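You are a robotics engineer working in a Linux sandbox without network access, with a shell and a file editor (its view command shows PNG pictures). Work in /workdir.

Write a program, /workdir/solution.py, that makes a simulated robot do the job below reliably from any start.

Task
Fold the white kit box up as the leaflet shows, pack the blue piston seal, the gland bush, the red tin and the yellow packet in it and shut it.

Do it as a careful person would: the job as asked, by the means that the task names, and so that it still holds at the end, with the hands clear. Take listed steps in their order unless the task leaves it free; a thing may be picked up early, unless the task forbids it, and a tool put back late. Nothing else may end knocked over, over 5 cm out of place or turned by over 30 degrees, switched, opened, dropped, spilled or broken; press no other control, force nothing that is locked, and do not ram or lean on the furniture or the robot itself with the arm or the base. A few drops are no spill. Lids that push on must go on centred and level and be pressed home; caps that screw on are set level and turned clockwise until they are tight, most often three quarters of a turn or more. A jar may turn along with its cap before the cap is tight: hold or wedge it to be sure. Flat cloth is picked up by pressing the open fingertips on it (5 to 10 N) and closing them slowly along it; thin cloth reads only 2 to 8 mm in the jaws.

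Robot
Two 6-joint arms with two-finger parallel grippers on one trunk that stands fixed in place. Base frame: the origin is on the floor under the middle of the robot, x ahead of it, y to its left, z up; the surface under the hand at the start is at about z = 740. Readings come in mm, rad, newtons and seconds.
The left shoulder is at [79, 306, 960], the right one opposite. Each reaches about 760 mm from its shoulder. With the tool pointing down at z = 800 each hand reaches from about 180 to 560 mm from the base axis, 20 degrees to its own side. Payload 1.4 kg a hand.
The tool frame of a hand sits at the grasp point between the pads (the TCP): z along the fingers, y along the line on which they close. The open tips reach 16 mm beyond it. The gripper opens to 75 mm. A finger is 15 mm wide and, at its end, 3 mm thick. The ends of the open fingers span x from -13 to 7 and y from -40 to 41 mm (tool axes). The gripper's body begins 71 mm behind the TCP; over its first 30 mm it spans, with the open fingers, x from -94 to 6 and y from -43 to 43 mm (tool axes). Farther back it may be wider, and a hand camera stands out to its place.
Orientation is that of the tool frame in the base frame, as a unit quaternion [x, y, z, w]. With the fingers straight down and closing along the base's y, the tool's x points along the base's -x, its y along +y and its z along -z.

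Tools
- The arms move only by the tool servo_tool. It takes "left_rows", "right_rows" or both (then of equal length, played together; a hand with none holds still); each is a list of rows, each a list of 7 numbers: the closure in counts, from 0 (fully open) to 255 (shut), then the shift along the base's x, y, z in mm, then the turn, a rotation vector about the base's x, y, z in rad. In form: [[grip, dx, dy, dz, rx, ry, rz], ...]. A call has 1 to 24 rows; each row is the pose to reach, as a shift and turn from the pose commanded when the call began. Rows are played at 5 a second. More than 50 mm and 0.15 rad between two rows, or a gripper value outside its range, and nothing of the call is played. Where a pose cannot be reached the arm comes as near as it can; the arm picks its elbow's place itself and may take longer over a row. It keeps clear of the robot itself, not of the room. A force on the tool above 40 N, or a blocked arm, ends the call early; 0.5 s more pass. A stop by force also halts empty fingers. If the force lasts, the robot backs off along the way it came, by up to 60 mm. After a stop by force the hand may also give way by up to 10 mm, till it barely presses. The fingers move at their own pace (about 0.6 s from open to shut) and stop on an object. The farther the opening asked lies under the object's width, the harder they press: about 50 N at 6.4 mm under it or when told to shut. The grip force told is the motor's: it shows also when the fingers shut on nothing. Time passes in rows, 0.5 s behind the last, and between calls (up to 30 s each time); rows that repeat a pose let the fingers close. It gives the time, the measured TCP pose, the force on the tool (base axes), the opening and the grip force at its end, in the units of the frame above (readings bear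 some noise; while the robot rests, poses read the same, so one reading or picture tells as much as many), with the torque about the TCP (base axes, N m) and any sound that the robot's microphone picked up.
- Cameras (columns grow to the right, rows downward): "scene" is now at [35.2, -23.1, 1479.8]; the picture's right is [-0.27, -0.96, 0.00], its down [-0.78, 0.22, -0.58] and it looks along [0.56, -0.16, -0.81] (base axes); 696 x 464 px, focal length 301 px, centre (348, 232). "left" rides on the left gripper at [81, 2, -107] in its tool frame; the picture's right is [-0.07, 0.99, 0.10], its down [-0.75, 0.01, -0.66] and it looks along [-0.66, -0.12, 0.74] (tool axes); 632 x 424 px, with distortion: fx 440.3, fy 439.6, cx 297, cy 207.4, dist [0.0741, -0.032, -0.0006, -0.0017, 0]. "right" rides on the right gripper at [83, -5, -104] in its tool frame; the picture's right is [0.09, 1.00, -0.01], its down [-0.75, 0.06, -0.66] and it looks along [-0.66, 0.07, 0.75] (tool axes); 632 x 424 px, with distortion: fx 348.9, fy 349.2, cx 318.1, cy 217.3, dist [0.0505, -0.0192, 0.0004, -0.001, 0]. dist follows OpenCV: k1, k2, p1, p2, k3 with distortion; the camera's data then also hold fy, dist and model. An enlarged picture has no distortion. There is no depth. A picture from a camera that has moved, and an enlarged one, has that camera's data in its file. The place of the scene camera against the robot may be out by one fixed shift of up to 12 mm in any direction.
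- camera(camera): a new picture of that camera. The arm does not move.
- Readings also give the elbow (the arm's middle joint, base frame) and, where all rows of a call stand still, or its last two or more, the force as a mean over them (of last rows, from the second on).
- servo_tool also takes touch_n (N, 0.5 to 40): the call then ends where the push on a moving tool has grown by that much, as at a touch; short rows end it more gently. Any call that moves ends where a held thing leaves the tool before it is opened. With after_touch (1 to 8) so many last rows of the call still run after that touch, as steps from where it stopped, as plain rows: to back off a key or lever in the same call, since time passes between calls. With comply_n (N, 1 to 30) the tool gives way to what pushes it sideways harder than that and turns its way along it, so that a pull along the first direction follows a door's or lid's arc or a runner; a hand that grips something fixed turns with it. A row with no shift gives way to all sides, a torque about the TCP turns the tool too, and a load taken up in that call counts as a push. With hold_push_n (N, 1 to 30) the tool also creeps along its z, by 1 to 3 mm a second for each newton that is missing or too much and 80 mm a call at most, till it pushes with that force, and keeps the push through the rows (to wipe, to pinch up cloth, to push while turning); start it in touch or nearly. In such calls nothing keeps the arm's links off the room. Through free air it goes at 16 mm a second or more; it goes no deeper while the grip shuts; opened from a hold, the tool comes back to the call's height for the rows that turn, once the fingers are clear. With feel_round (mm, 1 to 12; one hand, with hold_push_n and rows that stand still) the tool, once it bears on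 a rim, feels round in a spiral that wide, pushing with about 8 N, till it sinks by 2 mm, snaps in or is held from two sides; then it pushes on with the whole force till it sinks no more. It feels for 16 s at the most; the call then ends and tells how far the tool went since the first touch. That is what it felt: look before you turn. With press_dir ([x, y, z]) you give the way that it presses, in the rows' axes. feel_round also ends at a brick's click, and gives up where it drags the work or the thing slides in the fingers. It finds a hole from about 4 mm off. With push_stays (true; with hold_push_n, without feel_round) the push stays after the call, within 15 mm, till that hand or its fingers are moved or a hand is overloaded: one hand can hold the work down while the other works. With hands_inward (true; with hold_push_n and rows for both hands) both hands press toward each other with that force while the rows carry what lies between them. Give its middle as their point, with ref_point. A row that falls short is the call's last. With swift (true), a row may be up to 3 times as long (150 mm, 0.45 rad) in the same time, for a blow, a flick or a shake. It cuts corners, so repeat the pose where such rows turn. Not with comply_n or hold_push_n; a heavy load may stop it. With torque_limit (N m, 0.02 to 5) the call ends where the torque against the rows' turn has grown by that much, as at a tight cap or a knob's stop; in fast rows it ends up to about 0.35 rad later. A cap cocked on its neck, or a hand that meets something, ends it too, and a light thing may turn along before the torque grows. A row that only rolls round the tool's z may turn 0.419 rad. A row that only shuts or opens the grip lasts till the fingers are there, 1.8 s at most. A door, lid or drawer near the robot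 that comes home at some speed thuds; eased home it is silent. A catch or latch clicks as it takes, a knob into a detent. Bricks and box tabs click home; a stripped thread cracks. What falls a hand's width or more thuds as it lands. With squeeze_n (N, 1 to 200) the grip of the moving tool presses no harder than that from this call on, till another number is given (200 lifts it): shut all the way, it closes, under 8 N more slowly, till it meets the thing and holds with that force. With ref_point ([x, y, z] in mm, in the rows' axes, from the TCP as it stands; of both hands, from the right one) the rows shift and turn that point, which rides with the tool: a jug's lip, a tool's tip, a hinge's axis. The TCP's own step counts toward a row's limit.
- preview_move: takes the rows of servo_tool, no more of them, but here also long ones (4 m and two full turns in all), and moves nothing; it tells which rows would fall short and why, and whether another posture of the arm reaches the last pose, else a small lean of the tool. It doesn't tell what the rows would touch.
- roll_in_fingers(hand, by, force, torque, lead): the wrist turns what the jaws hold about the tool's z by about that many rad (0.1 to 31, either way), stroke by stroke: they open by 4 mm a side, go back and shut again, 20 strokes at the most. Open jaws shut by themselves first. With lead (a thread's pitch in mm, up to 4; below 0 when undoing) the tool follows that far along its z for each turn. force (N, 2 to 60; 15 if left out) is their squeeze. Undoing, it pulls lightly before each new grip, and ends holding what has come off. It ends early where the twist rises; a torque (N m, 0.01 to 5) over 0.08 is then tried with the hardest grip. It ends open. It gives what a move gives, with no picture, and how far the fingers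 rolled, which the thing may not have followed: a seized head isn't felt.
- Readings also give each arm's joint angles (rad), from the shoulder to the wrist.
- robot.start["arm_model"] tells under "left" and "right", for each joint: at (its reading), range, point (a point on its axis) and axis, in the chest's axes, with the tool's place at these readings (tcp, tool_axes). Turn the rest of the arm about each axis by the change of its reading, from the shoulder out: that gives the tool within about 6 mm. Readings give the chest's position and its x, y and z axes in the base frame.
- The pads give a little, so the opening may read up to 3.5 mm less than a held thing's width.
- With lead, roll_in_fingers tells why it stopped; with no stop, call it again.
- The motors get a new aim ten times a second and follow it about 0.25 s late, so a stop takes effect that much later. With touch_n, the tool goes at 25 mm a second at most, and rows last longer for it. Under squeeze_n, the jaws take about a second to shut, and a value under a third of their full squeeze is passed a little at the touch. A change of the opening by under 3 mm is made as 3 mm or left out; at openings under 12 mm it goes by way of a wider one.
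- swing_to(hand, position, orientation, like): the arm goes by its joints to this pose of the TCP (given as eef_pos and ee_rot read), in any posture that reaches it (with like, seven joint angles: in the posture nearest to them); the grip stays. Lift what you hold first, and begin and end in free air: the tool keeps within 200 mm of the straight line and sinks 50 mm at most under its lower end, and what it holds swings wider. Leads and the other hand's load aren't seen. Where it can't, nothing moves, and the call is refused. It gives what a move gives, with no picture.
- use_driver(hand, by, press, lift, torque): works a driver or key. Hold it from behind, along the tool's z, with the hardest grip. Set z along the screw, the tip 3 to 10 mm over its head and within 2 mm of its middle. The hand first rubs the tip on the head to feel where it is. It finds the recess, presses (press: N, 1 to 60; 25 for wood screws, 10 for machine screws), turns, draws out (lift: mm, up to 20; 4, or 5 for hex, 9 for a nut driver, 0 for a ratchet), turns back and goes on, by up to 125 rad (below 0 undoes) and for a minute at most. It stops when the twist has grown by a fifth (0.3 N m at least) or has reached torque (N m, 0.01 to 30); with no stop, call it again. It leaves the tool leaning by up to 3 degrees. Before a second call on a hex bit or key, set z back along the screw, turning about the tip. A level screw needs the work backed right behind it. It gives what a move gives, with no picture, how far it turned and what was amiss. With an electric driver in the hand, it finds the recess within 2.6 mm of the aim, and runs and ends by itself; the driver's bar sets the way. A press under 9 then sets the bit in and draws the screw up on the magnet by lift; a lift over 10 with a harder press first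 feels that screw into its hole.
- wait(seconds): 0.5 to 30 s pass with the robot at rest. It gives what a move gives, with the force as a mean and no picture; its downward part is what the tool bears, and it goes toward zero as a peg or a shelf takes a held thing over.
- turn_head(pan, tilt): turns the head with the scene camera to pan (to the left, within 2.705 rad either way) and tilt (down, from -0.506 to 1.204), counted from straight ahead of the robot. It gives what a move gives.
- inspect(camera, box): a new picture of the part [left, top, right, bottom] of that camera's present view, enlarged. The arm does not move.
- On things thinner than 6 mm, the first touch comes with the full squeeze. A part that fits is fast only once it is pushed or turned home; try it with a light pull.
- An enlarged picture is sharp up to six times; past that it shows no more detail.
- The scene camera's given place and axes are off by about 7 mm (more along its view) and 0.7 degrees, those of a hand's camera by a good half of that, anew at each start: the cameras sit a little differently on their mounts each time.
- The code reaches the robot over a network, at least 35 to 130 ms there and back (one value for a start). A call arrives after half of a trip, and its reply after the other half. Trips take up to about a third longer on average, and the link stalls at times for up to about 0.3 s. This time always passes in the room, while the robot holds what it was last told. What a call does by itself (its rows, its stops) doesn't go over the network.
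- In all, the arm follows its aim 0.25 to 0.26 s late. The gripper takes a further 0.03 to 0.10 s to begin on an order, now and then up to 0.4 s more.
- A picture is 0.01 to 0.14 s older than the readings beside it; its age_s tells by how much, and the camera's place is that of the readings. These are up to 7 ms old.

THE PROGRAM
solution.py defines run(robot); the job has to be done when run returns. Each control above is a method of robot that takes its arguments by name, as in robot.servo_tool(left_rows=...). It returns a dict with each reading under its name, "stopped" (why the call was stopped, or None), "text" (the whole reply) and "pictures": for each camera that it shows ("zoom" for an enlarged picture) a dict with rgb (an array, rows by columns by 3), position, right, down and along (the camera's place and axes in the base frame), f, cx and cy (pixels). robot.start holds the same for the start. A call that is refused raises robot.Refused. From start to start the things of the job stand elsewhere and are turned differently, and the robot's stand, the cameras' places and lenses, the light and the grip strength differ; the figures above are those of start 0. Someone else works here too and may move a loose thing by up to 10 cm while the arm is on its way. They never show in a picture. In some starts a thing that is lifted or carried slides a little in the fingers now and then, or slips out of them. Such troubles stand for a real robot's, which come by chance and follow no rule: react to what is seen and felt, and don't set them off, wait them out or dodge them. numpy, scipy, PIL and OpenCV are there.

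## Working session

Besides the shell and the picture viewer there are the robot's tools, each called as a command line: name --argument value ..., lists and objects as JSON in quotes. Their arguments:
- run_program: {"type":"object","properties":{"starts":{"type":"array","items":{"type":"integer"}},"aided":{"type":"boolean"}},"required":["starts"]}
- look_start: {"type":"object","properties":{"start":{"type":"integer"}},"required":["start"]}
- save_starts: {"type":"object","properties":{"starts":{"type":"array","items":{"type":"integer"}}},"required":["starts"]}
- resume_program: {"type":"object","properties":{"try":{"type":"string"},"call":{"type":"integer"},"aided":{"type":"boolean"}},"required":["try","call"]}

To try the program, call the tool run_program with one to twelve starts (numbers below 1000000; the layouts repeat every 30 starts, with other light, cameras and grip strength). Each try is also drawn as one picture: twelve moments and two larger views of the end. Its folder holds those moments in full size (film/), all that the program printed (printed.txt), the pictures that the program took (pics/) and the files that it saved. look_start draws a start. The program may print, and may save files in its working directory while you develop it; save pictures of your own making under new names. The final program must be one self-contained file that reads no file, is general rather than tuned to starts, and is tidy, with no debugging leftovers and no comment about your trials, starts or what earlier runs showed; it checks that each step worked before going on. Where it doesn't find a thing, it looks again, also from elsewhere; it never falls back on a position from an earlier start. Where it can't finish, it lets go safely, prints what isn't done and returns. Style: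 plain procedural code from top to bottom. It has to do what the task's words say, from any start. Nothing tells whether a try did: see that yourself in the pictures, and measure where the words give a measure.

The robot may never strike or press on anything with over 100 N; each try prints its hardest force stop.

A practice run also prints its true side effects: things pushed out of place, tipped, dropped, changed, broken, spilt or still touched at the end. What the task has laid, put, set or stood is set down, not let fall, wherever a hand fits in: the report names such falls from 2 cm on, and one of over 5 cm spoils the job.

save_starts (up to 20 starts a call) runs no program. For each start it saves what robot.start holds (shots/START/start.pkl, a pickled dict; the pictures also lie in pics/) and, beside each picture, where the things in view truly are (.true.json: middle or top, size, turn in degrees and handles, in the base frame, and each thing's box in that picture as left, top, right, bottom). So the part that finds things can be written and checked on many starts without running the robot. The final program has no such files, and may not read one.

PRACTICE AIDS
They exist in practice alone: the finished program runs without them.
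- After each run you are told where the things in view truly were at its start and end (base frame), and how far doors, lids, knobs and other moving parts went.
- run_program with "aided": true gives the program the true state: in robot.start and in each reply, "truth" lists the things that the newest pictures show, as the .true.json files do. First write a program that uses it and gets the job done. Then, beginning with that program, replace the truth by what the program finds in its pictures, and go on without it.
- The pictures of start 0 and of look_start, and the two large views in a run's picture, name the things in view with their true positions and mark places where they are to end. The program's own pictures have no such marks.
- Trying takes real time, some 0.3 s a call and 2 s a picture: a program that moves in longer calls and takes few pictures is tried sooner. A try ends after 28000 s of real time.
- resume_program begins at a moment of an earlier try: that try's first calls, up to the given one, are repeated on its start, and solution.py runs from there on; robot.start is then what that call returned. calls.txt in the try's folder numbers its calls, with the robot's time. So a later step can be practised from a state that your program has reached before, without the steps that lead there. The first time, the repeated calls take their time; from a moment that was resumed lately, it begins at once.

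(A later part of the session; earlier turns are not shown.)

```bash
cd /workdir && cat dev/parts/p3.py; cat dev/dv.py dev/full.py dev/ed.py dev/lg.py dev/hh.py dev/rl.py
```

```text
# ---------------------------------------------------------------- getting to know the robot and the table


def upright(heading, lean=0):
    """Tool axes pointing down, leaning toward the heading, with the camera looking that way."""
    return spin(heading) @ axes([sn(lean), 0, -cs(lean)], [-1, 0, 0])


def above(x, y, height):
    return np.array([x, y, S.x[TABLE] + height])


def clear_view(*hands):
    """Take the hands out to the sides."""
    move({s: rise(s, 170) + [(above(220, -s * 520, 220), upright(-s * 30))] for s in hands})


def stand_back(s):
    """Take a hand out of the other one's way."""
    if -s * aim(s)[0][1] < 260:
        go(s, *rise(s, 90))
        travel(s, above(330, -s * 330, 120), upright(0))


def steady(view):
    """Take a hand's view of the box into the estimate, first seeking how the camera is truly turned."""
    s, (eye, _) = view["side"], camera_pose(view, S.x)
    wide = 9 if S.cov[ARM[s], ARM[s]][5, 5] > 3 else 3
    turns = np.stack(np.meshgrid(*[np.linspace(-wide, wide, 15)] * 3), -1).reshape(-1, 3)
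    motions = np.array([about(eye, turn) for turn in turns])
    best = motions[support(view, S.x, wide * 1.2, motions).argmax()]
    P = visible_edges(view, S.x, *camera_pose(view, S.x))[1][::6]
    if len(P) < 8:
        return False
    seen, x = project(view, *camera_pose(view, S.x), apply(best, P)), S.x
    for _ in range(3):
        u = project(view, *camera_pose(view, x), P)
        J = np.array([(project(view, *camera_pose(view, x + d), P) - u).ravel() / .01 for d in .01 * np.eye(len(x))])
        x = S.x + S.cov @ J @ np.linalg.solve(J.T @ S.cov @ J + 400 * np.eye(u.size), (seen - u).ravel() + (x - S.x) @ J)
    x, cov, share = refine([view], S.x, S.cov, (14, 10, 7, 4, 2, 1.2, 1.2), x)
    if share > .55:
        S.x, S.cov = x, cov
    return share > .55


def see_blank():
    """Find the flat blank anywhere on the table."""
    for _ in range(3):
        S.overview = take(0)
        x, _, _ = refine([S.overview], find_blank(S.overview), loosen({0: 20, 1: 20, 2: 5}), (10, 7, 5))
        view = take(0, edge_points(x, S.overview["position"])[0])
        x, cov, share = refine([view], np.r_[x[:3], S.x[3:]], loosen({0: 20, 1: 20, 2: 5}), start=x)
        if share > .6:
            S.x, S.cov = x, cov
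            return
        clear_view(-1, 1)
    raise Stuck("the flat box is not to be seen")


def survey():
    """Find the blank, and learn roughly from it how the arms and the cameras are off."""
    clear_view(-1, 1)
    call("turn_head", pan=0, tilt=1.05)
    see_blank()
    map_table(S.overview)
    S.place = choose_place()
    S.lid_place = np.array([352, S.place[1] / 2, -90])
    find_parts(PARTS)
    for x, y, height, lean in [(250, 380, 200, 10), (370, 330, 170, 0), (290, 190, 130, 0)]:
        paths = {}
        for s in HAND:
            d = at(0, 40, 0) - above(x, -s * y, 0)
            paths[s] = [(above(x, -s * y, height), upright(np.clip(bearing_of(d), -75, 75), lean))]
        move(paths)
        for s in HAND:
            if not steady(take(s)):
                see_blank()


def feel_height(s):
    """Touch the card with upright fingertips, to learn how high they truly are."""
    def height(x):
        return true_pose(s, read_joints(s), x)[0][2] - x[TABLE]

    for _ in range(2):
        R = tool(-Z, [s * .3, -1, 0])
        go(s, *[(at(s * 110, 0, z), R, 0) for z in (25, 15, 8, 3)], *[(at(s * 110, 0, 3), R, 0, -9 * Z)] * 2, speed=20)
        J = np.array([(height(S.x + d) - height(S.x)) / .01 for d in .01 * np.eye(len(S.x))])
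        gain, miss = S.cov @ J / (J @ S.cov @ J + .5), 2.4 - height(S.x)
        S.x, S.cov = S.x + gain * miss, S.cov - np.outer(gain, J @ S.cov)
        if abs(miss) < 3:
            break
    park(s)


def calibrate():
    """Look at the blank from the postures of the work to come, to learn exactly where the fingertips are."""
    park(-1, 1)
    for x, y, height, inward, ahead, camera in [(125, -90, 60, 10, 0, 125), (125, -110, 50, 22, 12, 90), (75, -40, 45, 31, 12, 25),
                                                (110, 110, 70, 50, 18, 0), (110, 170, 50, 30, 20, 0), (130, -20, 70, 0, 0, 0)]:
        move({s: [(at(s * x, y, height), tool([-s * sn(inward), sn(ahead), -cs(inward)], [s * sn(camera), -cs(camera), 0]), 75)]
              for s in HAND})
        for s in HAND:
            if not steady(take(s)):
                see_blank()
    for s in HAND:
        feel_height(s)


def fit_box(changed, hands, rocks, shift, turn, step):
    """Seek the box near where it was, standing or rocked back, and tell whether the pictures bear it out."""
    spread, start, fits = np.r_[6, 6, 3, np.zeros(len(S.x) - 3)], S.x.copy(), []
    for name, low, high in changed:
        start[FOLD[name]], spread[FOLD[name]] = (low + high) / 2, min(5, (high - low) / 8)
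    P = edge_points(start, S.overview["position"])[0][(EDGES[:, 2] < 150) | (start[FOLD["back"]] > 10)]
    views = [take(0, np.vstack([P + d * (shift + 5) for d in np.vstack([np.eye(3), -np.eye(3)])]))]
    views += [take(s) for s in hands]
    for rock in rocks:
        start[ROCK] = rock
        x = seek_pose(views, start, shift, turn, step)
        for reaches in [(6, 4, 3), (2.5, 2, 2)]:
            for fold in changed:
                x = seek_angle(views, x, *fold)
            x, _, share = refine(views, x, np.diag(spread ** 2), reaches, play=2)
        fits.append((share, x))
    share, x = max(fits, key=lambda fit: fit[0])
    if share > .5:
        S.x = x
    return share > .5


def look(*changed, hands=()):
    """See how the box lies now, and tell whether the hands could stay where they were for that.

    For each fold that may have moved much, changed holds its name and its lowest and highest angle.
    """
    if fit_box(changed, hands, [S.x[ROCK]], 24, 12, 4) or fit_box(changed, hands, [S.x[ROCK]], 128, 32, 8):
        return True
    let_go()
    clear_view(-1, 1)
    if not fit_box(changed, (), {0, angle("back")}, 160, 48, 8):
        raise Stuck("the box is not to be seen")
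    return False
"""dev wrapper: logging, truth, state dumps"""
import sys,pickle,time,traceback,copy,os
import numpy as np
import sol
from sol import S
np.set_printoptions(precision=1,suppress=True,linewidth=220)
class D: n=0; T={}; fresh={}; views=[]; states={}; f=None; dry=False; last={}; pics=[]; hist=[]
SH={'left side':('side',-1),'right side':('side',1),'left front ear':('front ear',-1),'right front ear':('front ear',1),'left back ear':('back ear',-1),'right back ear':('back ear',1),'front wall':'front','wall top':'top','inner wall':'inner','back wall':'back','lid':'lid','left lid wing':('wing',-1),'right lid wing':('wing',1),'lid flap':'flap'}
AB=dict(zip(SH,'L R LF RF LB RB F T I B Lid LW RW Fl'.split()))
def log(*a): print(*a,file=D.f,flush=True)
def truth(r):
    for t in r.get('truth',[]): k=t['name'].replace('white kit box','').strip(); D.T[k]=t; D.fresh[k]=D.n
def dump(): return pickle.dumps(({k:(light(v) if k=='overview' else v) for k,v in vars(S).items() if k!='robot'},D.T))
def light(v): return {k:x for k,x in v.items() if k!='channels' and not isinstance(k,tuple)}
class Rob:
    def __init__(s,r): s.r=r; s.start=r.start; s.Refused=getattr(r,'Refused',Exception)
    def __getattr__(s,name):
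        def f(**k):
            D.n+=1; r=getattr(s.r,name)(**k); truth(r)
            if r['stopped']: log('STOP',D.n,r['stopped'][:110])
            if name=='preview_move':
                if 'every row' not in r['text']: log('SHORT',D.n,[x.name for x in traceback.extract_stack() if x.filename.endswith('sol.py') and x.name not in('go','move','call')][-1:],r['text'][0],r['text'].split('(',1)[-1][:90])
            elif name not in('camera','inspect'):
                D.hist.append((D.n,[x.name for x in traceback.extract_stack() if x.filename.endswith(('sol.py','solution.py'))][1:-2],{a:b for a,b in r.items() if a not in('pictures','text')}))
                for l in r['text'].split('\n'):
                    if l and not l.startswith(('stopped','t:','left_','right_','chest','head','left joints allow','stops so far','right joints allow')): log('NOTE',D.n,l[:160])
            return r
        return f
def tr():
    if '' not in D.T: return ''
    b=D.T['']; return '%s %s'%([int(round(x)) for x in b['centre'][:2]+[b['yaw'],b['tilt']]],' '.join('%s%d'%(a,round(D.T[k]['now'])) for k,a in AB.items() if k in D.T and abs(D.T[k]['now']-D.last.get(k,0))>1.5 and not D.last.update({k:D.T[k]['now']})))
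def show(tag,hs=()):
    log(D.n,tag,'t%.0f'%S.reply['t'],tr(),*['| %s e%s F%s g%.0f'%(sol.HAND[s][0],((sol.tip_now(s)-sol.aim(s)[0])@sol.spin(S.x[2])).round().astype(int),(sol.push_now(s)@sol.spin(S.x[2])).round().astype(int),sol.gap(s)) for s in hs])
def hook(name,after=None,before=None):
    f=getattr(sol,name)
    def g(*a,**k):
        if before: before(*a,**k)
        r=f(*a,**k)
        if after: after(r,*a,**k)
        return r
    g.__name__=f.__name__; setattr(sol,name,g)
def keep(v,*a,**k):
    import cv2
    D.views.append(dict(light(v),rgb=cv2.imencode('.png',v['rgb'])[1],n=D.n,x=S.x.copy(),T=copy.deepcopy(D.T))); v['rec']=D.views[-1]
def fitted(r,views,*a,**k):
    for v in views:
        if 'rec' in v: v['rec'].update(fit=r[0].copy(),share=r[2])
    D.share=r[2]
def mark(*a,**k):
    o=getattr(S,'overview',None)
    if o: o.pop('rec',0)
    D.states.setdefault(D.n,dump())
def main(robot,go,state=None):
    D.f=open('log.txt','w'); t=time.time(); R=Rob(robot)
    hook('take',keep); hook('refine',fitted)
    if state:
        D.n=state[1]; s,D.T=pickle.loads(pickle.load(open(f'/workdir/runs/{state[0]}/states.pkl','rb'))[state[1]]); vars(S).update(s); S.robot=R
    else: sol.begin(R)
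    truth(robot.start)
    try: go()
    except sol.Stuck as e: log('STUCK',e,[x.name for x in traceback.extract_tb(e.__traceback__) if x.name!='g'][2:])
    except Exception: log(traceback.format_exc())
    finally:
        mark(); show('end real%.0f'%(time.time()-t))
        for k in ('views','states','hist'): pickle.dump(getattr(D,k),open(k+'.pkl','wb'))
def load(run,start='*'):
    import glob,cv2
    d=glob.glob('/workdir/runs/%03d_start%s'%(run,start))[0]
    st=pickle.load(open(d+'/states.pkl','rb')); s,D.T=pickle.loads(st[max(st)]); vars(S).update(s); V=pickle.load(open(d+'/views.pkl','rb'))
    for v in V: v['rgb']=cv2.imdecode(v['rgb'],1)
    D.dir=d; D.states=st
    return V
def draw(v,x=None):
    import cv2
    x=v.get('fit',v['x']) if x is None else x; im=v['rgb'].copy(); eye,R=sol.camera_pose(v,x); k,P,n,c=sol.visible_edges(v,x,eye,R)
    for u,cr in zip(sol.project(v,eye,R,P),sol.EDGES[k,5]): cv2.circle(im,(int(u[0]+.5),int(u[1]+.5)),1,(0,0,255) if cr else (255,0,0),-1)
    return im
def tp(name):
    t=D.T.get(name); return np.array(t['centre'][:2]+[t['yaw']]) if t else np.zeros(3)
def gauge():
    b=D.T.get(''); return S.x[:4]-(b['centre'][:2]+[b['yaw'],b['foot_top_z'][0]]) if b else S.x[:4]
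def table_hooks():
    hook('steady',lambda r,v:None if r else log(D.n,'unsteady',v['side'],'%.2f'%D.share))
    hook('see_blank',lambda r:log(D.n,'blank %.2f'%D.share,S.x[:3]))
    hook('find_parts',lambda r,n:log(D.n,'place',S.place,[(k[0],(S.parts[k][:2]-tp(k)[:2]).round().tolist(),round(S.parts[k][-1],1).item()) for k in n]))
    hook('look_closely',lambda r,s,k:log(D.n,'close',k[0],S.parts[k][:2]-D.p[:2],S.parts[k][2:].round(2).tolist()),lambda s,k:setattr(D,'p',S.parts[k].copy()))
    hook('pick',lambda r,s,*a:show('pick',[s]))
    hook('put',lambda r,s,k,*a:log(D.n,'put',S.parts[k],tp(k)))
    hook('slide',lambda r,g,e:log(D.n,'slide',e and e[1],g[-1]))
    for n in ('make_room','calibrate'): hook(n,lambda r,n=n:(mark(),log(D.n,n,'t%.0f'%S.reply['t'],gauge())))
def look_after(r,*ch,**k):
    out=[]; bad=False; names=[c[0] for c in ch]
    for t,nm in SH.items():
        e=sol.angle(nm)
        if t in D.T and D.n-D.fresh.get(t,0)<3:
            v=D.T[t]['now']
            if nm in names or abs(e-v)>6: out.append('%s%d/%d'%(AB[t],round(e),round(v)))
            if D.fix and abs(e-v)>12: S.x[sol.FOLD[nm]]=v; out[-1]+='!'
        elif nm in names: out.append('%s%d/?'%(AB[t],round(e)))
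    log(D.n,'look t%.0f %.2f'%(S.reply['t'],D.share),gauge()[:3],*out,*(['rock%d/%d'%(S.x[4],D.T['']['tilt'])] if S.x[4] or D.T.get('',{}).get('tilt') else [])); mark()
D.fix=False
def fold_hooks():
    hook('look',look_after); sol.print=lambda *a:log('PRINT',*a)
    for n in ('roll_front','tip_box','raise_lid','twist_wings','twist_flap','shut_lid'): hook(n,lambda r,s,*a,n=n:show(n,[s]))
D.looks=[]
_fh=fold_hooks
def fold_hooks():
    _fh(); hook('look',None,lambda *a,**k:(D.looks.append((D.n,a,k,S.x.copy())),pickle.dump(D.looks,open('looks.pkl','wb'))))
import sys; sys.path.insert(0,'/workdir/dev')
import sol,dv
from dv import *
def run(robot): main(robot,go)
def go():
    table_hooks(); fold_hooks(); sol.run(S.robot)
import glob,re
def files(): return sorted(glob.glob('/workdir/dev/parts/p*.py'))
def sub(a,b):
    hit=[f for f in files() if a in open(f).read()]
    assert len(hit)==1 and open(hit[0]).read().count(a)==1,('not unique',a,hit)
    s=open(hit[0]).read(); open(hit[0],'w').write(s.replace(a,b)); build()
def put(text,after=None):
    """replace the def of the same name (or the def named in after with itself + text); text '' with after deletes"""
    text=text.strip('\n'); name=after or re.match(r'def (\w+)',text).group(1)
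    for f in files():
        s=open(f).read(); m=re.search(r'^def %s\(.*?(?=\n\n\n|\n*\Z)'%name,s,re.S|re.M)
        if m:
            new=s[:m.start()-3]+s[m.end():] if not text else s[:m.end()]+'\n\n\n'+text+s[m.end():] if after else s[:m.start()]+text+s[m.end():]
            open(f,'w').write(new); return build()
    raise KeyError(name)
def build(): exec(open('/workdir/dev/build.py').read())
if __name__=='__main__':
    import sys; s=open('/workdir/dev/sol.py').read()
    for n in sys.argv[1:]: print(re.search(r'^def %s\(.*?(?=\n\n\n|\n*\Z)'%n,s,re.S|re.M).group(0))
"""compact logs: lg.py run [starts] ; one line a start, anomalies only"""
import sys,glob,re
run=int(sys.argv[1]); ds=[f'/workdir/runs/{run:03d}_start{n}' for n in sys.argv[2:]] or sorted(glob.glob(f'/workdir/runs/{run:03d}_start*'))
for d in ds:
    o=[]
    for l in open(d+'/log.txt').read().split('\n'):
        w=l.split()
        if not w: continue
        sq=lambda t:re.sub(r'\[ ','[',re.sub(r'\s+',' ',re.sub(r'(\d)\.\d?(?=[ \]])',r'\1',t)))
        if w[0]=='STOP' and 'left the tool' in l: o.append(w[1]+'lt')
        elif 'click' in l and w[0]=='NOTE': o.append('click'*l.count('click'))
        elif len(w)>1 and w[1]=='look':
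            rest=l.split(']',1)[1].split(); rest=[re.sub(r'(-?\d+)/(-?\d+)',lambda m:m.group(2) if abs(int(m.group(1))-int(m.group(2)))<7 else m.group(0),x) for x in rest]
            if rest: o.append(w[0]+':'+' '.join(rest)+(' '+w[3] if float(w[3])<.58 else ''))
        elif len(w)>1 and w[1] in('close','put','calibrate','make_room'): pass
        elif len(w)>1 and w[1]=='pick': o.append('pick'+w[-1])
        elif len(w)>1 and w[1]=='blank': o.append(sq('='+l[l.index('['):]))
        elif len(w)>1 and w[1] in('slide','place'): o.append(sq(l[l.index(' ')+1:l.index(']')+1]).replace('slide None','D').replace('slide','T'))
        elif len(w)>1 and w[1] in('roll_front','tip_box','raise_lid','twist_wings','twist_flap','shut_lid','end'): o.append(re.sub(r' (L|R|LF|RF|LB|RB)(8[6-9]|9[0-2])\b','',sq(l.split('|')[0])).replace(',','').strip())
        else: o.append('\n  '+l[:150]+'\n ')
    print('==',d.split('_')[-1],'; '.join(o))
"""hh.py run start a b : readings of calls a..b in box frame (or base with -b)"""
import sys,pickle; sys.path.insert(0,'/workdir/dev')
import dv,sol,numpy as np
from sol import *
a=sys.argv[1:]; dv.load(int(a[0]),a[1]); lo,hi=int(a[2]),int(a[3])
ks=[k for k in dv.D.states if k<=lo]
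if ks: vars(S).update(pickle.loads(dv.D.states[max(ks)])[0])
for n,st,r in pickle.load(open(dv.D.dir+'/hist.pkl','rb')):
    dv.truth(r); t=dv.tr()
    if lo<=n<=hi:
        ks=[k for k in dv.D.states if k<n]
        if ks: vars(S).update(pickle.loads(dv.D.states[max(ks)])[0])
        S.reply=r; o=[]
        for s in HAND:
            if '-'+HAND[-s][0] in a: continue
            tip,R,_=true_pose(s,read_joints(s)); F=np.array(r[HAND[s]+'_wrist_force'])
            if '-b' in a: tip=tip-S.x[3]*Z
            else: tip=(tip-at(0,0,0))@spin(S.x[2]); F=F@spin(S.x[2])
            o.append('%s%s F%s g%.0f'%(HAND[s][0],tip.round().astype(int),F.round().astype(int),gap(s))+(' h%.0f ty%.1f'%(bearing_of(-R[:,0]),deg(R[2,1])) if '-b' in a else '')+(' q%s'%deg(read_joints(s)).round().astype(int) if '-q' in a else ''))
        print(n,[x for x in st if x not in('go','move','attempt')][-1:][0] if st else '',*o,t)
"""replay looks: rl.py run start [n,..]"""
import sys,pickle,time; sys.path.insert(0,'/workdir/dev')
import dv,sol,numpy as np
from dv import D,S
from mont import mont
def replay(run,start,only=None,edit=None,quiet=False):
    V={v['n']:v for v in dv.load(run,start)}; ims=[]
    for n,a,k,x in pickle.load(open(D.dir+'/looks.pkl','rb')):
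        if only and not any(0<o-n<=1+len(k.get('hands',[])) for o in only): continue
        S.x=x.copy(); q=[V[n+1+i] for i in range(1+len(k.get('hands',[]))) if n+1+i in V]; vs=list(q)
        if edit: a,k=edit(n,a,k)
        def take(*b):
            if not q: raise sol.Stuck()
            return q.pop(0)
        sol.take=take; sol.let_go=take; t=time.time(); D.T=vs[-1]['T']; ok=''
        try: sol.look(*a,**k)
        except sol.Stuck: S.x=D.fit; ok='FAIL'
        out=['%s%d/%d'%(dv.AB[t],round(sol.angle(nm)),round(D.T[t]['now'])) for t,nm in dv.SH.items() if t in D.T and nm in[c[0] for c in a] and (not quiet or abs(sol.angle(nm)-D.T[t]['now'])>7)]
        if out or ok or not quiet: print(start,vs[-1]['n'],ok,'%.2f'%D.share,dv.gauge()[:3],*out,*(['rock%d'%S.x[4]] if S.x[4] else []),end=' ; ')
        ims+=[dv.draw(v,S.x) for v in vs]
    print()
    if only: mont(ims,3,s=.8)
dv.hook('refine',lambda r,*a,**k:(setattr(D,'share',r[2]),setattr(D,'fit',r[0])))
if __name__=='__main__':
    a=sys.argv[1:]; replay(int(a[0]),a[1],[int(x) for x in a[2].split(',')] if len(a)>2 else None)
```

```bash
cd /workdir && cat dev/parts/p4.py; cat solution.py
```

```text
# ---------------------------------------------------------------- seeing the table and the parts

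# How each part looks, and how that varies: its hue, its colour's strength, how much darker it is
# in the middle, its width and how much of its bounding box it fills.
PARTS = {
    "yellow packet": ([48, .75, .21, 49, .93], [6, .3, .1, 5, .04]),
    "blue piston seal": ([-146, .7, .25, 47, .81], [8, .25, .35, 5, .025]),
    "red tin": ([5, 1.05, .09, 45, .81], [7, .3, .07, 5, .025]),
    "gland bush": ([28, .65, .62, 42, .8], [6, .25, .25, 4, .025]),
}


def disc(radius):
    return cv2.getStructuringElement(cv2.MORPH_ELLIPSE, (2 * int(radius) + 1,) * 2)


def morph(mask, operation, radius):
    return cv2.morphologyEx(mask.astype(np.uint8), operation, disc(radius)) > 0


def cells(xy):
    """The indices of places in the plan."""
    k = np.clip(np.round((np.asarray(xy)[..., :2] - PLAN[0, 0]) / GRID), 0, np.array(PLAN.shape[:2]) - 1).astype(int)
    return k[..., 0], k[..., 1]


def covered(outlines):
    mask = np.zeros(PLAN.shape[:2], np.uint8)
    for outline in outlines:
        cv2.fillPoly(mask, [np.stack(cells(outline)[::-1], -1).astype(np.int32)], 1)
    return mask > 0


def outlines(x):
    return [apply(F, np.pad(panel[3], ((0, 0), (0, 1)))) for F, panel in zip(panel_frames(x), PANELS.values())]


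def depth(mask):
    """How far each cell of the plan lies inside the mask; below zero outside it."""
    return GRID * (distance_transform_edt(mask) - distance_transform_edt(~mask))


def map_table(view):
    """Find the bare table top: the smooth patch of one colour round the blank."""
    rgb, shows = plan_view(view, PLAN, 0)
    light = np.log(cv2.GaussianBlur(rgb, (0, 0), 1) + 25)
    blank = covered(outlines(S.x))
    beside = shows & (abs(depth(blank) + 40) < 20)
    change = light - np.median(light[beside], 0)
    slope = np.hypot(*np.gradient(light, axis=(0, 1))).max(2)
    bare = morph((slope < .008 + 2 * np.median(slope[beside])) & (abs(change).max(2) < .7), cv2.MORPH_OPEN, 4)
    labels = label(bare)[0]
    top = blank.copy()
    for k in np.unique(labels[bare & beside]):
        tint = np.median(change[(labels == k) & beside], 0)
        top |= (labels == k) & (np.ptp(tint) + abs(tint).max() / 3 < (.3 if (labels == k).sum() > 1500 else .08))
    hull = covered([cv2.convexHull(PLAN[top].astype(np.float32))[:, 0]])
    S.top = depth(binary_fill_holes(morph(top, cv2.MORPH_CLOSE, 14)) | hull & ~shows) + 8


def see_parts(view, middle=(440, 0), half=(330, 600)):
    """The loose parts that a view shows near a place: name: (x, y, heading of the long side, width)."""
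    step = 1.25 if view["side"] else 2
    xy = np.stack(np.meshgrid(*[np.arange(m - h, m + h, step) for m, h in zip(middle, half)], indexing="ij"), -1)
    rgb, shows = plan_view(view, xy, 9)
    light = np.log(cv2.GaussianBlur(rgb, (0, 0), 1) + 12)
    r, g, b = np.moveaxis(light, 2, 0)
    bare = shows & (S.top[cells(xy)] > 15) & (depth(covered(outlines(S.x)))[cells(xy)] < -20)
    if bare.sum() < 300:
        bare = shows & (r - b >= np.median((r - b)[shows])) if shows.any() else ~shows
    table, square = np.median(light[bare], 0), np.ones((int(76 / step),) * 2)
    ground = (np.ptp(light - table, axis=2) < .25) & (r > table[0] - .7) | (b > table[2] + .1)
    warm = np.max([k * (w - np.maximum(cv2.morphologyEx(w, cv2.MORPH_OPEN, square), table[0] - level))
                   for k, w, level in [(1.5, r - g, table[1]), (1, r - b, table[2])]], 0)
    eye, places, doubts = camera_pose(view, S.x)[0], [], []
    for colour in (warm, np.minimum(b - r, table[0] - r + .1)):
        seeds = cv2.GaussianBlur(np.clip(colour, 0, .6), (0, 0), 14 / step)
        for seed in np.argwhere((seeds > .06) & (seeds == cv2.dilate(seeds, disc(20 / step)))):
            away = norm(xy - xy[tuple(seed)], axis=2)
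            strength = np.percentile(colour[away < 26], 80)
            mask = (colour > .42 * strength) & (away < 52)
            labels = label(morph(mask, cv2.MORPH_OPEN, 1))[0]
            mask = np.isin(labels, labels[away < 20]) & (labels > 0)
            if mask.sum() * step ** 2 < 350 or ground[abs(away - 52) < 6].mean() < .3:
                continue
            hull = cv2.convexHull(xy[mask].astype(np.float32))
            centre, size, turn = cv2.minAreaRect(hull)
            if any(norm(place[:2] - centre) < 25 for place in places):
                continue
            sides = size - abs((centre - eye[:2]) @ spin(turn)[:2, :2]) * 14 / (eye[2] - S.x[TABLE])
            R, G, B = rgb[mask].mean(0)
            radius = norm(xy - centre, axis=2)
            looks = np.array([deg(np.arctan2(1.73 * (G - B), 2 * R - G - B)), strength,
                              np.percentile(r[radius < 20], 85) - np.percentile(r[radius < 9], 35),
                              min(size), cv2.contourArea(hull) / np.prod(size)])
            places.append(np.array([*centre, turn + 90 * sides.argmax(), *looks]))
            odd = np.clip(-S.top[cells(centre)] / 40, 0, 1.5) + 1 - shows[mask].mean()
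            doubts.append([norm((looks - usual) / spread) + odd for usual, spread in PARTS.values()])
    doubts = np.vstack([*doubts, np.full((4, 4), 4.5)])
    return {list(PARTS)[k]: np.r_[places[i], doubts[i, k]] for i, k in zip(*linear_sum_assignment(doubts)) if i < len(places)}


def find_parts(names):
    """Look for parts on the table: from the head, then with the hands out of the way, then from the hands."""
    missing = set(names)
    for k, spot in enumerate([None, None, (75, 270, 100), (-20, 290, -110), (30, 300, 30), (-30, 330, -30), None]):
        if spot:
            for s in HAND:
                travel(s, above(*shoulder(s), 170) + spin(-s * spot[0])[:, 0] * spot[1], upright(-s * spot[2], -20))
        elif k:
            clear_view(-1, 1)
        for s in HAND if spot else [0]:
            for name, place in see_parts(take(s)).items():
                if name in missing and all(norm(place[:2] - S.parts[n][:2]) > 30 for n in set(names) - missing):
                    S.parts[name] = place
                    missing.remove(name)
        if not missing:
            return
    raise Stuck(f"the {' and the '.join(missing)} cannot be found")


# ---------------------------------------------------------------- moving the parts

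CORNERS = np.array([(x, k * y, z) for k in (-1, 1)  # of the gripper's body and its camera, from the fingertips
                    for x, y, z in [(-94, 60, -80), (6, 60, -80), (115, 22, -121), (115, 22, -166), (7, 42, 0)]], float)


def shoulder(s):
    return S.model[s]["point"][0][:2]


def trunk_room(s, tip, R):
    """By how much a hand clears the robot's trunk and its shoulder."""
    P = tip + CORNERS @ R.T
    return min(norm(np.maximum(P * [1, -s, 1] - [145, 465, 870], 0), axis=1).min(),
               norm(P[:, :2] - shoulder(s), axis=1).min() - 90) - 28


def posture(s, tip, R):
    """Joint angles for a pose with the tool downward, and by how many degrees they miss its axes."""
    bearing = bearing_of(tip[:2] - 200 * R[:2, 2] - shoulder(s))
    roll = wrap(bearing - bearing_of(-R[:, 0]))
    return true_inverse(s, tip, R, rad([s * bearing, 25, 100, 55, 90, s * np.clip(roll, -110, 110)]))


def travel(s, tip, R, opening=None, speed=45):
    """Swing a hand round its shoulder to a pose, keeping its height."""
    path, start, (goal, lean) = [], aim(s)[0], posture(s, tip, R)
    if lean > 30:
        raise Stuck(f"the {HAND[s]} hand cannot reach {tip.round()}")
    for u, q in zip(np.linspace(0, 1, 5)[1:], np.linspace(S.arm[s]["q"], goal, 5)[1:]):
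        p, Q, _ = true_pose(s, q)
        p[2] = start[2] + (tip[2] - start[2]) * u
        while trunk_room(s, p, Q) < 0 and u < 1:
            p[0] += 10
        path.append((p, Q, opening))
    go(s, *path, speed=speed)


def settle(s):
    """Make up for what friction has left between the fingertips and their aim."""
    tip, R = aim(s)
    for _ in range(2):
        if norm(tip - tip_now(s)) > 2.5:
            go(s, (aim(s)[0] + np.clip(.8 * (tip - tip_now(s)), -6, 6), R))


def approach(s, name, place, leans=(15, 0, 28, -15, -27, 40, -36), across=None, limit=np.inf):
    """The tool axes with which a part is best taken or put at a place, across a given heading if any."""
    tip, options = above(*place[:2], 5), []
    others = np.array([p[:2] for k, p in S.parts.items() if k != name]).reshape(-1, 2)
    free = np.minimum(S.top, -depth(covered(outlines(S.x)))) if angle("back") else S.top
    bearing = bearing_of(place[:2] - shoulder(s))
    for rank, lean in enumerate(leans):
        for turn in range(0, 360, 15):
            heading = turn + (bearing if across is None else across)
            R = upright(heading, lean)
            cost = 15 * rank + abs(wrap(heading - bearing)) / 4
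            cost += 0 if across is None else [0, 50, 150, 400, 300, 200, 120][min(turn % 180, -turn % 180) // 15]
            cost += np.clip(15 - free[cells(tip + CORNERS[::5] @ R.T)], 0, 60).sum() * (cs(heading) > -.2)
            cost += 4 * sum(np.maximum(45 - norm(others - (tip + k * R[:, 1])[:2], axis=1), 0).sum() for k in (-42, 42))
            options.append((cost, R))
    for cost, R in sorted(options, key=lambda option: option[0]):
        if cost < limit and all(trunk_room(s, p, R) > 0 and posture(s, p, R)[1] < 2 for p in (tip, tip + 35 * Z)):
            return R


def long_side(name):
    return S.parts[name][2] if name == "yellow packet" else None


def look_closely(s, name):
    """Hover near a part till the hand's camera shows it where it was expected."""
    for _ in range(3):
        place = S.parts[name]
        way = place[:2] - shoulder(s)
        short = max(0, norm(way) - 440)
        spot = np.maximum(place[:2] - short * unit(way), [195, -np.inf])
        R = approach(s, name, spot, (0, -15, -27, -36), None if short else long_side(name))
        if R is None:
            break
        R = upright(bearing_of(way)) if short else R
        tip = above(*spot, 70 + .2 * short)
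        go(s, *rise(s, 70))
        travel(s, tip + R[:, 0] * np.clip(trunk_room(s, tip, R), 0, 30), R, 75)
        S.parts[name] = see_parts(take(s), place[:2], (140, 140)).get(name, place)
        if S.parts[name] is place:
            break
        if norm(S.parts[name][:2] - place[:2]) < 20:
            return
    raise Stuck(f"the {name} is not where it was seen")


def check_grip(s, name):
    if not 24 < gap(s) < 68:
        raise Stuck(f"the {name} is not in the jaws")


def pick(s, name, R):
    """Set the open fingertips on the table round a part, raise them a little and grip it gently."""
    tip = above(*S.parts[name][:2], 0)
    travel(s, tip + 55 * Z, R, 75)
    go(s, (tip + 30 * Z, R), speed=12)
    settle(s)
    tip = aim(s)[0] - 30 * Z
    go(s, (tip, R), (tip, R, 75, -6 * Z), speed=10)
    tip[2] = tip_now(s)[2]
    if tip[2] > S.x[TABLE] + 11:
        raise Stuck(f"a finger has landed on the {name}")
    go(s, (tip + 6 * Z, R), ramp=6)
    go(s, *[(tip + z * Z, R, 0) for z in (6, 6, 6, 6, 6, 6, 8, 10, 11, 12)], squeeze_n=9)
    check_grip(s, name)
    S.held[s] = name


def put(s, name, tip, R, height):
    """Carry a part at a height to its place, set it down and let go."""
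    go(s, *rise(s, height), speed=20)
    travel(s, above(*tip[:2], height), R, speed=30)
    check_grip(s, name)
    go(s, (tip + 24 * Z, R), speed=15)
    settle(s)
    go(s, (aim(s)[0] - 24 * Z, R), (aim(s)[0] - 24 * Z, R, 0, -2.5 * Z), speed=8)
    check_grip(s, name)
    go(s, *[(*aim(s), min(75, gap(s) + 14))] * 3, squeeze_n=200)
    del S.held[s]
    go(s, *rise(s, 75), speed=20)
    S.parts[name] = np.array([*tip[:2], bearing_of(R[:, 0])])


def hand_for(name):
    return -1 if S.parts[name][1] > 0 else 1


def draw_near(s, name):
    """Hook the shut fingers over a part that the jaws cannot reach, and draw it toward the shoulder."""
    way = np.r_[S.parts[name][:2] - shoulder(s), 0]
    far, way = min(norm(way) + 38, 728), unit(way)
    tip, R = above(*shoulder(s), 11) + far * way, upright(bearing_of(way), 55) @ spin(s * 57)
    travel(s, tip - 40 * way + 45 * Z, R, 0)
    go(s, (tip + 18 * Z, R), speed=10)
    settle(s)
    go(s, *[(aim(s)[0] - back * way + up * Z, R) for back, up in [(0, -18), (60, -18), (45, 20)]], speed=8)
    S.parts[name][:2] -= 45 * way[:2]


def set_aside(name, needed):
    """Move a part to a bare spot within easy reach, outside the room that the box needs."""
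    s = hand_for(name)
    look_closely(s, name)
    for _ in range(3):
        if approach(s, name, S.parts[name]) is None and norm(S.parts[name][:2] - shoulder(s)) > 600:
            draw_near(s, name)
            look_closely(s, name)
    way = PLAN - shoulder(s)
    lack = [45 - S.top, depth(needed) + 45, abs(norm(way, axis=2) - 335) - 85, 270 - PLAN[..., 0],
            (10 - S.top[cells(PLAN + 100 * unit(way))]) / 10, 120 + s * PLAN[..., 1]]
    lack += [95 - norm(PLAN - p[:2], axis=2) for k, p in S.parts.items() if k != name]
    cost = 20 * np.maximum(lack, 0).sum(0) + norm(PLAN - S.parts[name][:2], axis=2) + norm(PLAN - [360, -s * 330], axis=2)
    spot = PLAN.reshape(-1, 2)[cost.argmin()]
    R = approach(s, name, S.parts[name], across=long_side(name))
    Q = None if R is None else approach(s, name, spot, [deg(np.arcsin(-R[2, 0]))])
    if Q is None:
        raise Stuck(f"the {name} is out of reach")
    pick(s, name, R)
    put(s, name, above(*spot, 8), Q, 42)


# ---------------------------------------------------------------- bringing the blank in front of the robot


def placed(pose, points):
    """Points of the box frame on the table, with the box at a pose (x, y, yaw)."""
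    return np.array(points, float)[..., :2] @ spin(pose[2])[:2, :2].T + pose[:2]


def choose_place():
    """The pose nearest to the middle between the arms at which the blank lies clear on the table."""
    poses = np.stack(np.meshgrid([420, 430, 440, 452], np.arange(-130, 70, 10), np.arange(-102, -77, 3)), -1)
    lid, front = EDGES[EDGES[:, 2] > 0, 1:3], [(-48, -180), (48, -170)]
    return min(poses.reshape(-1, 3).astype(float), key=lambda pose: (((pose - [430, 0, -90]) / [12, 22, 3]) ** 2).sum()
               + 2 * max(0, 22 - S.top[cells(placed(pose, lid))].min()) + max(0, 12 - S.top[cells(placed(pose, front))].min()))


def swung(pose, pivot, turn):
    """The poses of the blank as it turns about a point of its middle line."""
    return np.array([np.r_[placed(np.r_[placed(pose, (0, pivot)), yaw], (0, -pivot)), yaw]
                     for yaw in pose[2] + np.linspace(0, turn, 7)])


def route(goal):
    """The strokes that bring the blank to the goal: its poses in each, and the point of its edge that is pushed."""
    pose, turn, strokes = S.x[:3], wrap(goal[2] - S.x[2]), []
    shifts = np.stack(np.meshgrid(*[np.arange(-240, 241, 20)] * 2, [0]), -1).reshape(-1, 1, 3)
    count = int(abs(turn) / 48) + (abs(turn) > 4)
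    for _ in range(count):
        options = []
        for x, y, pivot in [(129, -90, 176), (118, 210, -60)]:
            edge, poses = (x * np.sign(turn * y), y), swung(pose, pivot, turn / count)
            border = np.vstack([placed(p, EDGES[::9, 1:3]) for p in poses[::2]]) + shifts[..., :2]
            tips = np.array([placed(p, (1.15 * edge[0], y)) for p in poses]) + shifts[..., :2]
            stretch = np.min([abs(norm(tips - shoulder(s), axis=2) - 400).max(1) for s in HAND], 0)
            lack = [(8 - S.top[cells(border)].min(1)) / 2, 30 - S.top[cells(tips)].min(1), stretch - 150,
                    255 - tips[..., 0].min(1)]
            cost = 24 * np.maximum(lack, 0).sum(0) + (150 * shifts.any(2) + norm(shifts, axis=2)
                                                      + norm((poses[-1] + shifts - goal)[..., :2], axis=2))[:, 0]
            options.append((cost.min(), poses + shifts[cost.argmin()], edge))
        _, poses, edge = min(options, key=lambda option: option[0])
        strokes += [(np.linspace(pose, poses[0], 7), None)] * bool(norm(poses[0] - pose) > 1) + [(poses, edge)]
        pose = poses[-1]
    return strokes + [(np.linspace(pose, [*goal[:2], pose[2]], 7), None)] * bool(norm(pose[:2] - goal[:2]) > 12)


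def slide(poses, edge):
    """Make a stroke with shut fingertips: along the table against the blank's edge, or pressed on its floor."""
    if edge:
        outs = [26, *np.linspace(4, -6 - .3 * np.ptp(poses[:, 2]), 7)]
        spots = [placed(pose, (edge[0] + np.sign(edge[0]) * out, edge[1])) for pose, out in zip(poses[[0, *range(7)]], outs)]
    else:
        spots = [placed(poses[0] + u * (poses[-1] - poses[0]), (0, 25)) for u in np.linspace(0, 1.02, 7)]
    tips, force, path = np.array([above(*spot, 1 if edge else 4) for spot in spots]), 3.5 if edge else 12, []
    s = min(HAND, key=lambda k: abs(norm(spots - shoulder(k), axis=1) - 400).max())
    for tip, way in zip(tips, unit(np.gradient(tips, axis=0))):
        reach = tip[:2] - shoulder(s)
        lean = np.interp(norm(reach), [240, 400, 470, 660], [-27, 0, 0, 40])
        while trunk_room(s, tip, upright(bearing_of(reach), lean)) < 0 and lean > -36:
            lean -= 3
        path.append((tip, upright(bearing_of(reach), lean), 0, force * (.55 * way - Z)))
    (first, R), (last, Q) = path[0][:2], path[-1][:2]
    stand_back(-s)
    go(s, *rise(s, 70))
    travel(s, first + 60 * Z, R, 0)
    go(s, (first + 12 * Z, R), (first, R), (first, R, 0, -force * Z), *path, path[-1], (last, Q, 0, -force * Z),
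       (last, Q), (last - 6 * way + 20 * Z, Q), speed=11)
    S.x[:3] = poses[-1]
    stand_back(s)


def work_room(pose, front=-190):
    return covered([placed(pose, mirrored([(150, front), (178, front + 70), (178, 230), (90, 300)]))])


def advance_blank(strokes):
    """Clear the way for these strokes and the room for folding, then make the first stroke."""
    swept = [placed(pose, panel[3]) for poses, _ in strokes for pose in poses for panel in PANELS.values()]
    swept += [placed(poses[0], edge * np.array([[1, .8], [1.3, .8], [1.3, 1.2], [1, 1.2]])) for poses, edge in strokes if edge]
    needed = work_room(S.place) | work_room(S.lid_place, -90) | covered(swept)
    for name in sorted(PARTS, key=lambda name: -abs(S.parts[name][1])):
        if depth(needed)[cells(S.parts[name])] > -30:
            stand_back(-hand_for(name))
            set_aside(name, needed)
    if strokes:
        slide(*strokes[0])
        see_blank()
import sys; sys.path.insert(0,'/workdir/dev')
import sol,dv,time
from dv import *
from sol import above,placed,upright,bearing_of,shoulder,Z,rise,travel,unit,along,at,axes,sn,cs,aim,move,rot,rad,deg
def run(robot): main(robot,go,('075_start14',178))
def go():
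    sol.hold(-1,-15,0,26,out=42,ahead=8,turn=10)
    s=1; length=44.5
    tip, Q, push = *aim(-s), S.arm[-s]["push"]
    def step(*path,**k):
        move({s: list(path), -s: [(tip, Q, None, push - (p[3] * [.4, .4, 0] if len(p) > 3 else 0)) for p in path]},**k)
    for tilt,op,down,inward in [(7,50,3,12),(7,50,3,8),(4,75,3,8),(11,40,3,12),(11,40,3,8),(15,20,3,8),(7,50,3,5)]:
        sol.look(); out,crease=along(s,0,0),at(s*86.5,0,0); o=[]
        R = axes(-out * sn(tilt) - Z * cs(tilt), along(0,-1,0))
        origin = crease - op/2 * R[:, 1] * np.sign(R[:, 1] @ out); edge = origin + out * length
        def rec(k): d=sol.tip_now(s)-edge; o.append('%s:%.0f,%.1f,%.0f'%(k,d@out,d[2],D.T['right side']['now'])); return d@out
        step((edge+14*out+30*Z,R,op),*[(edge + 10 * out + z * Z, R, op) for z in (20, 12, 6)],(edge + 7 * out, R))
        step((edge + 7 * out, R,op,-down*Z))
        step((edge, R,op,-down*Z-max(8,inward)*out)); rec('in')
        up=5
        for _ in range(9):
            up+=2 if D.T['right side']['now']<6.5 else 1 if D.T['right side']['now']<9.5 else 0
            step((edge, R, op, -inward*out+up*Z),ramp=8)
            if rec('u%d'%up)<-22: break
        step((edge,R,op),ramp=10); step((edge+14*out+30*Z,R,op))
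        log(tilt,op,down,*o,tr())
```

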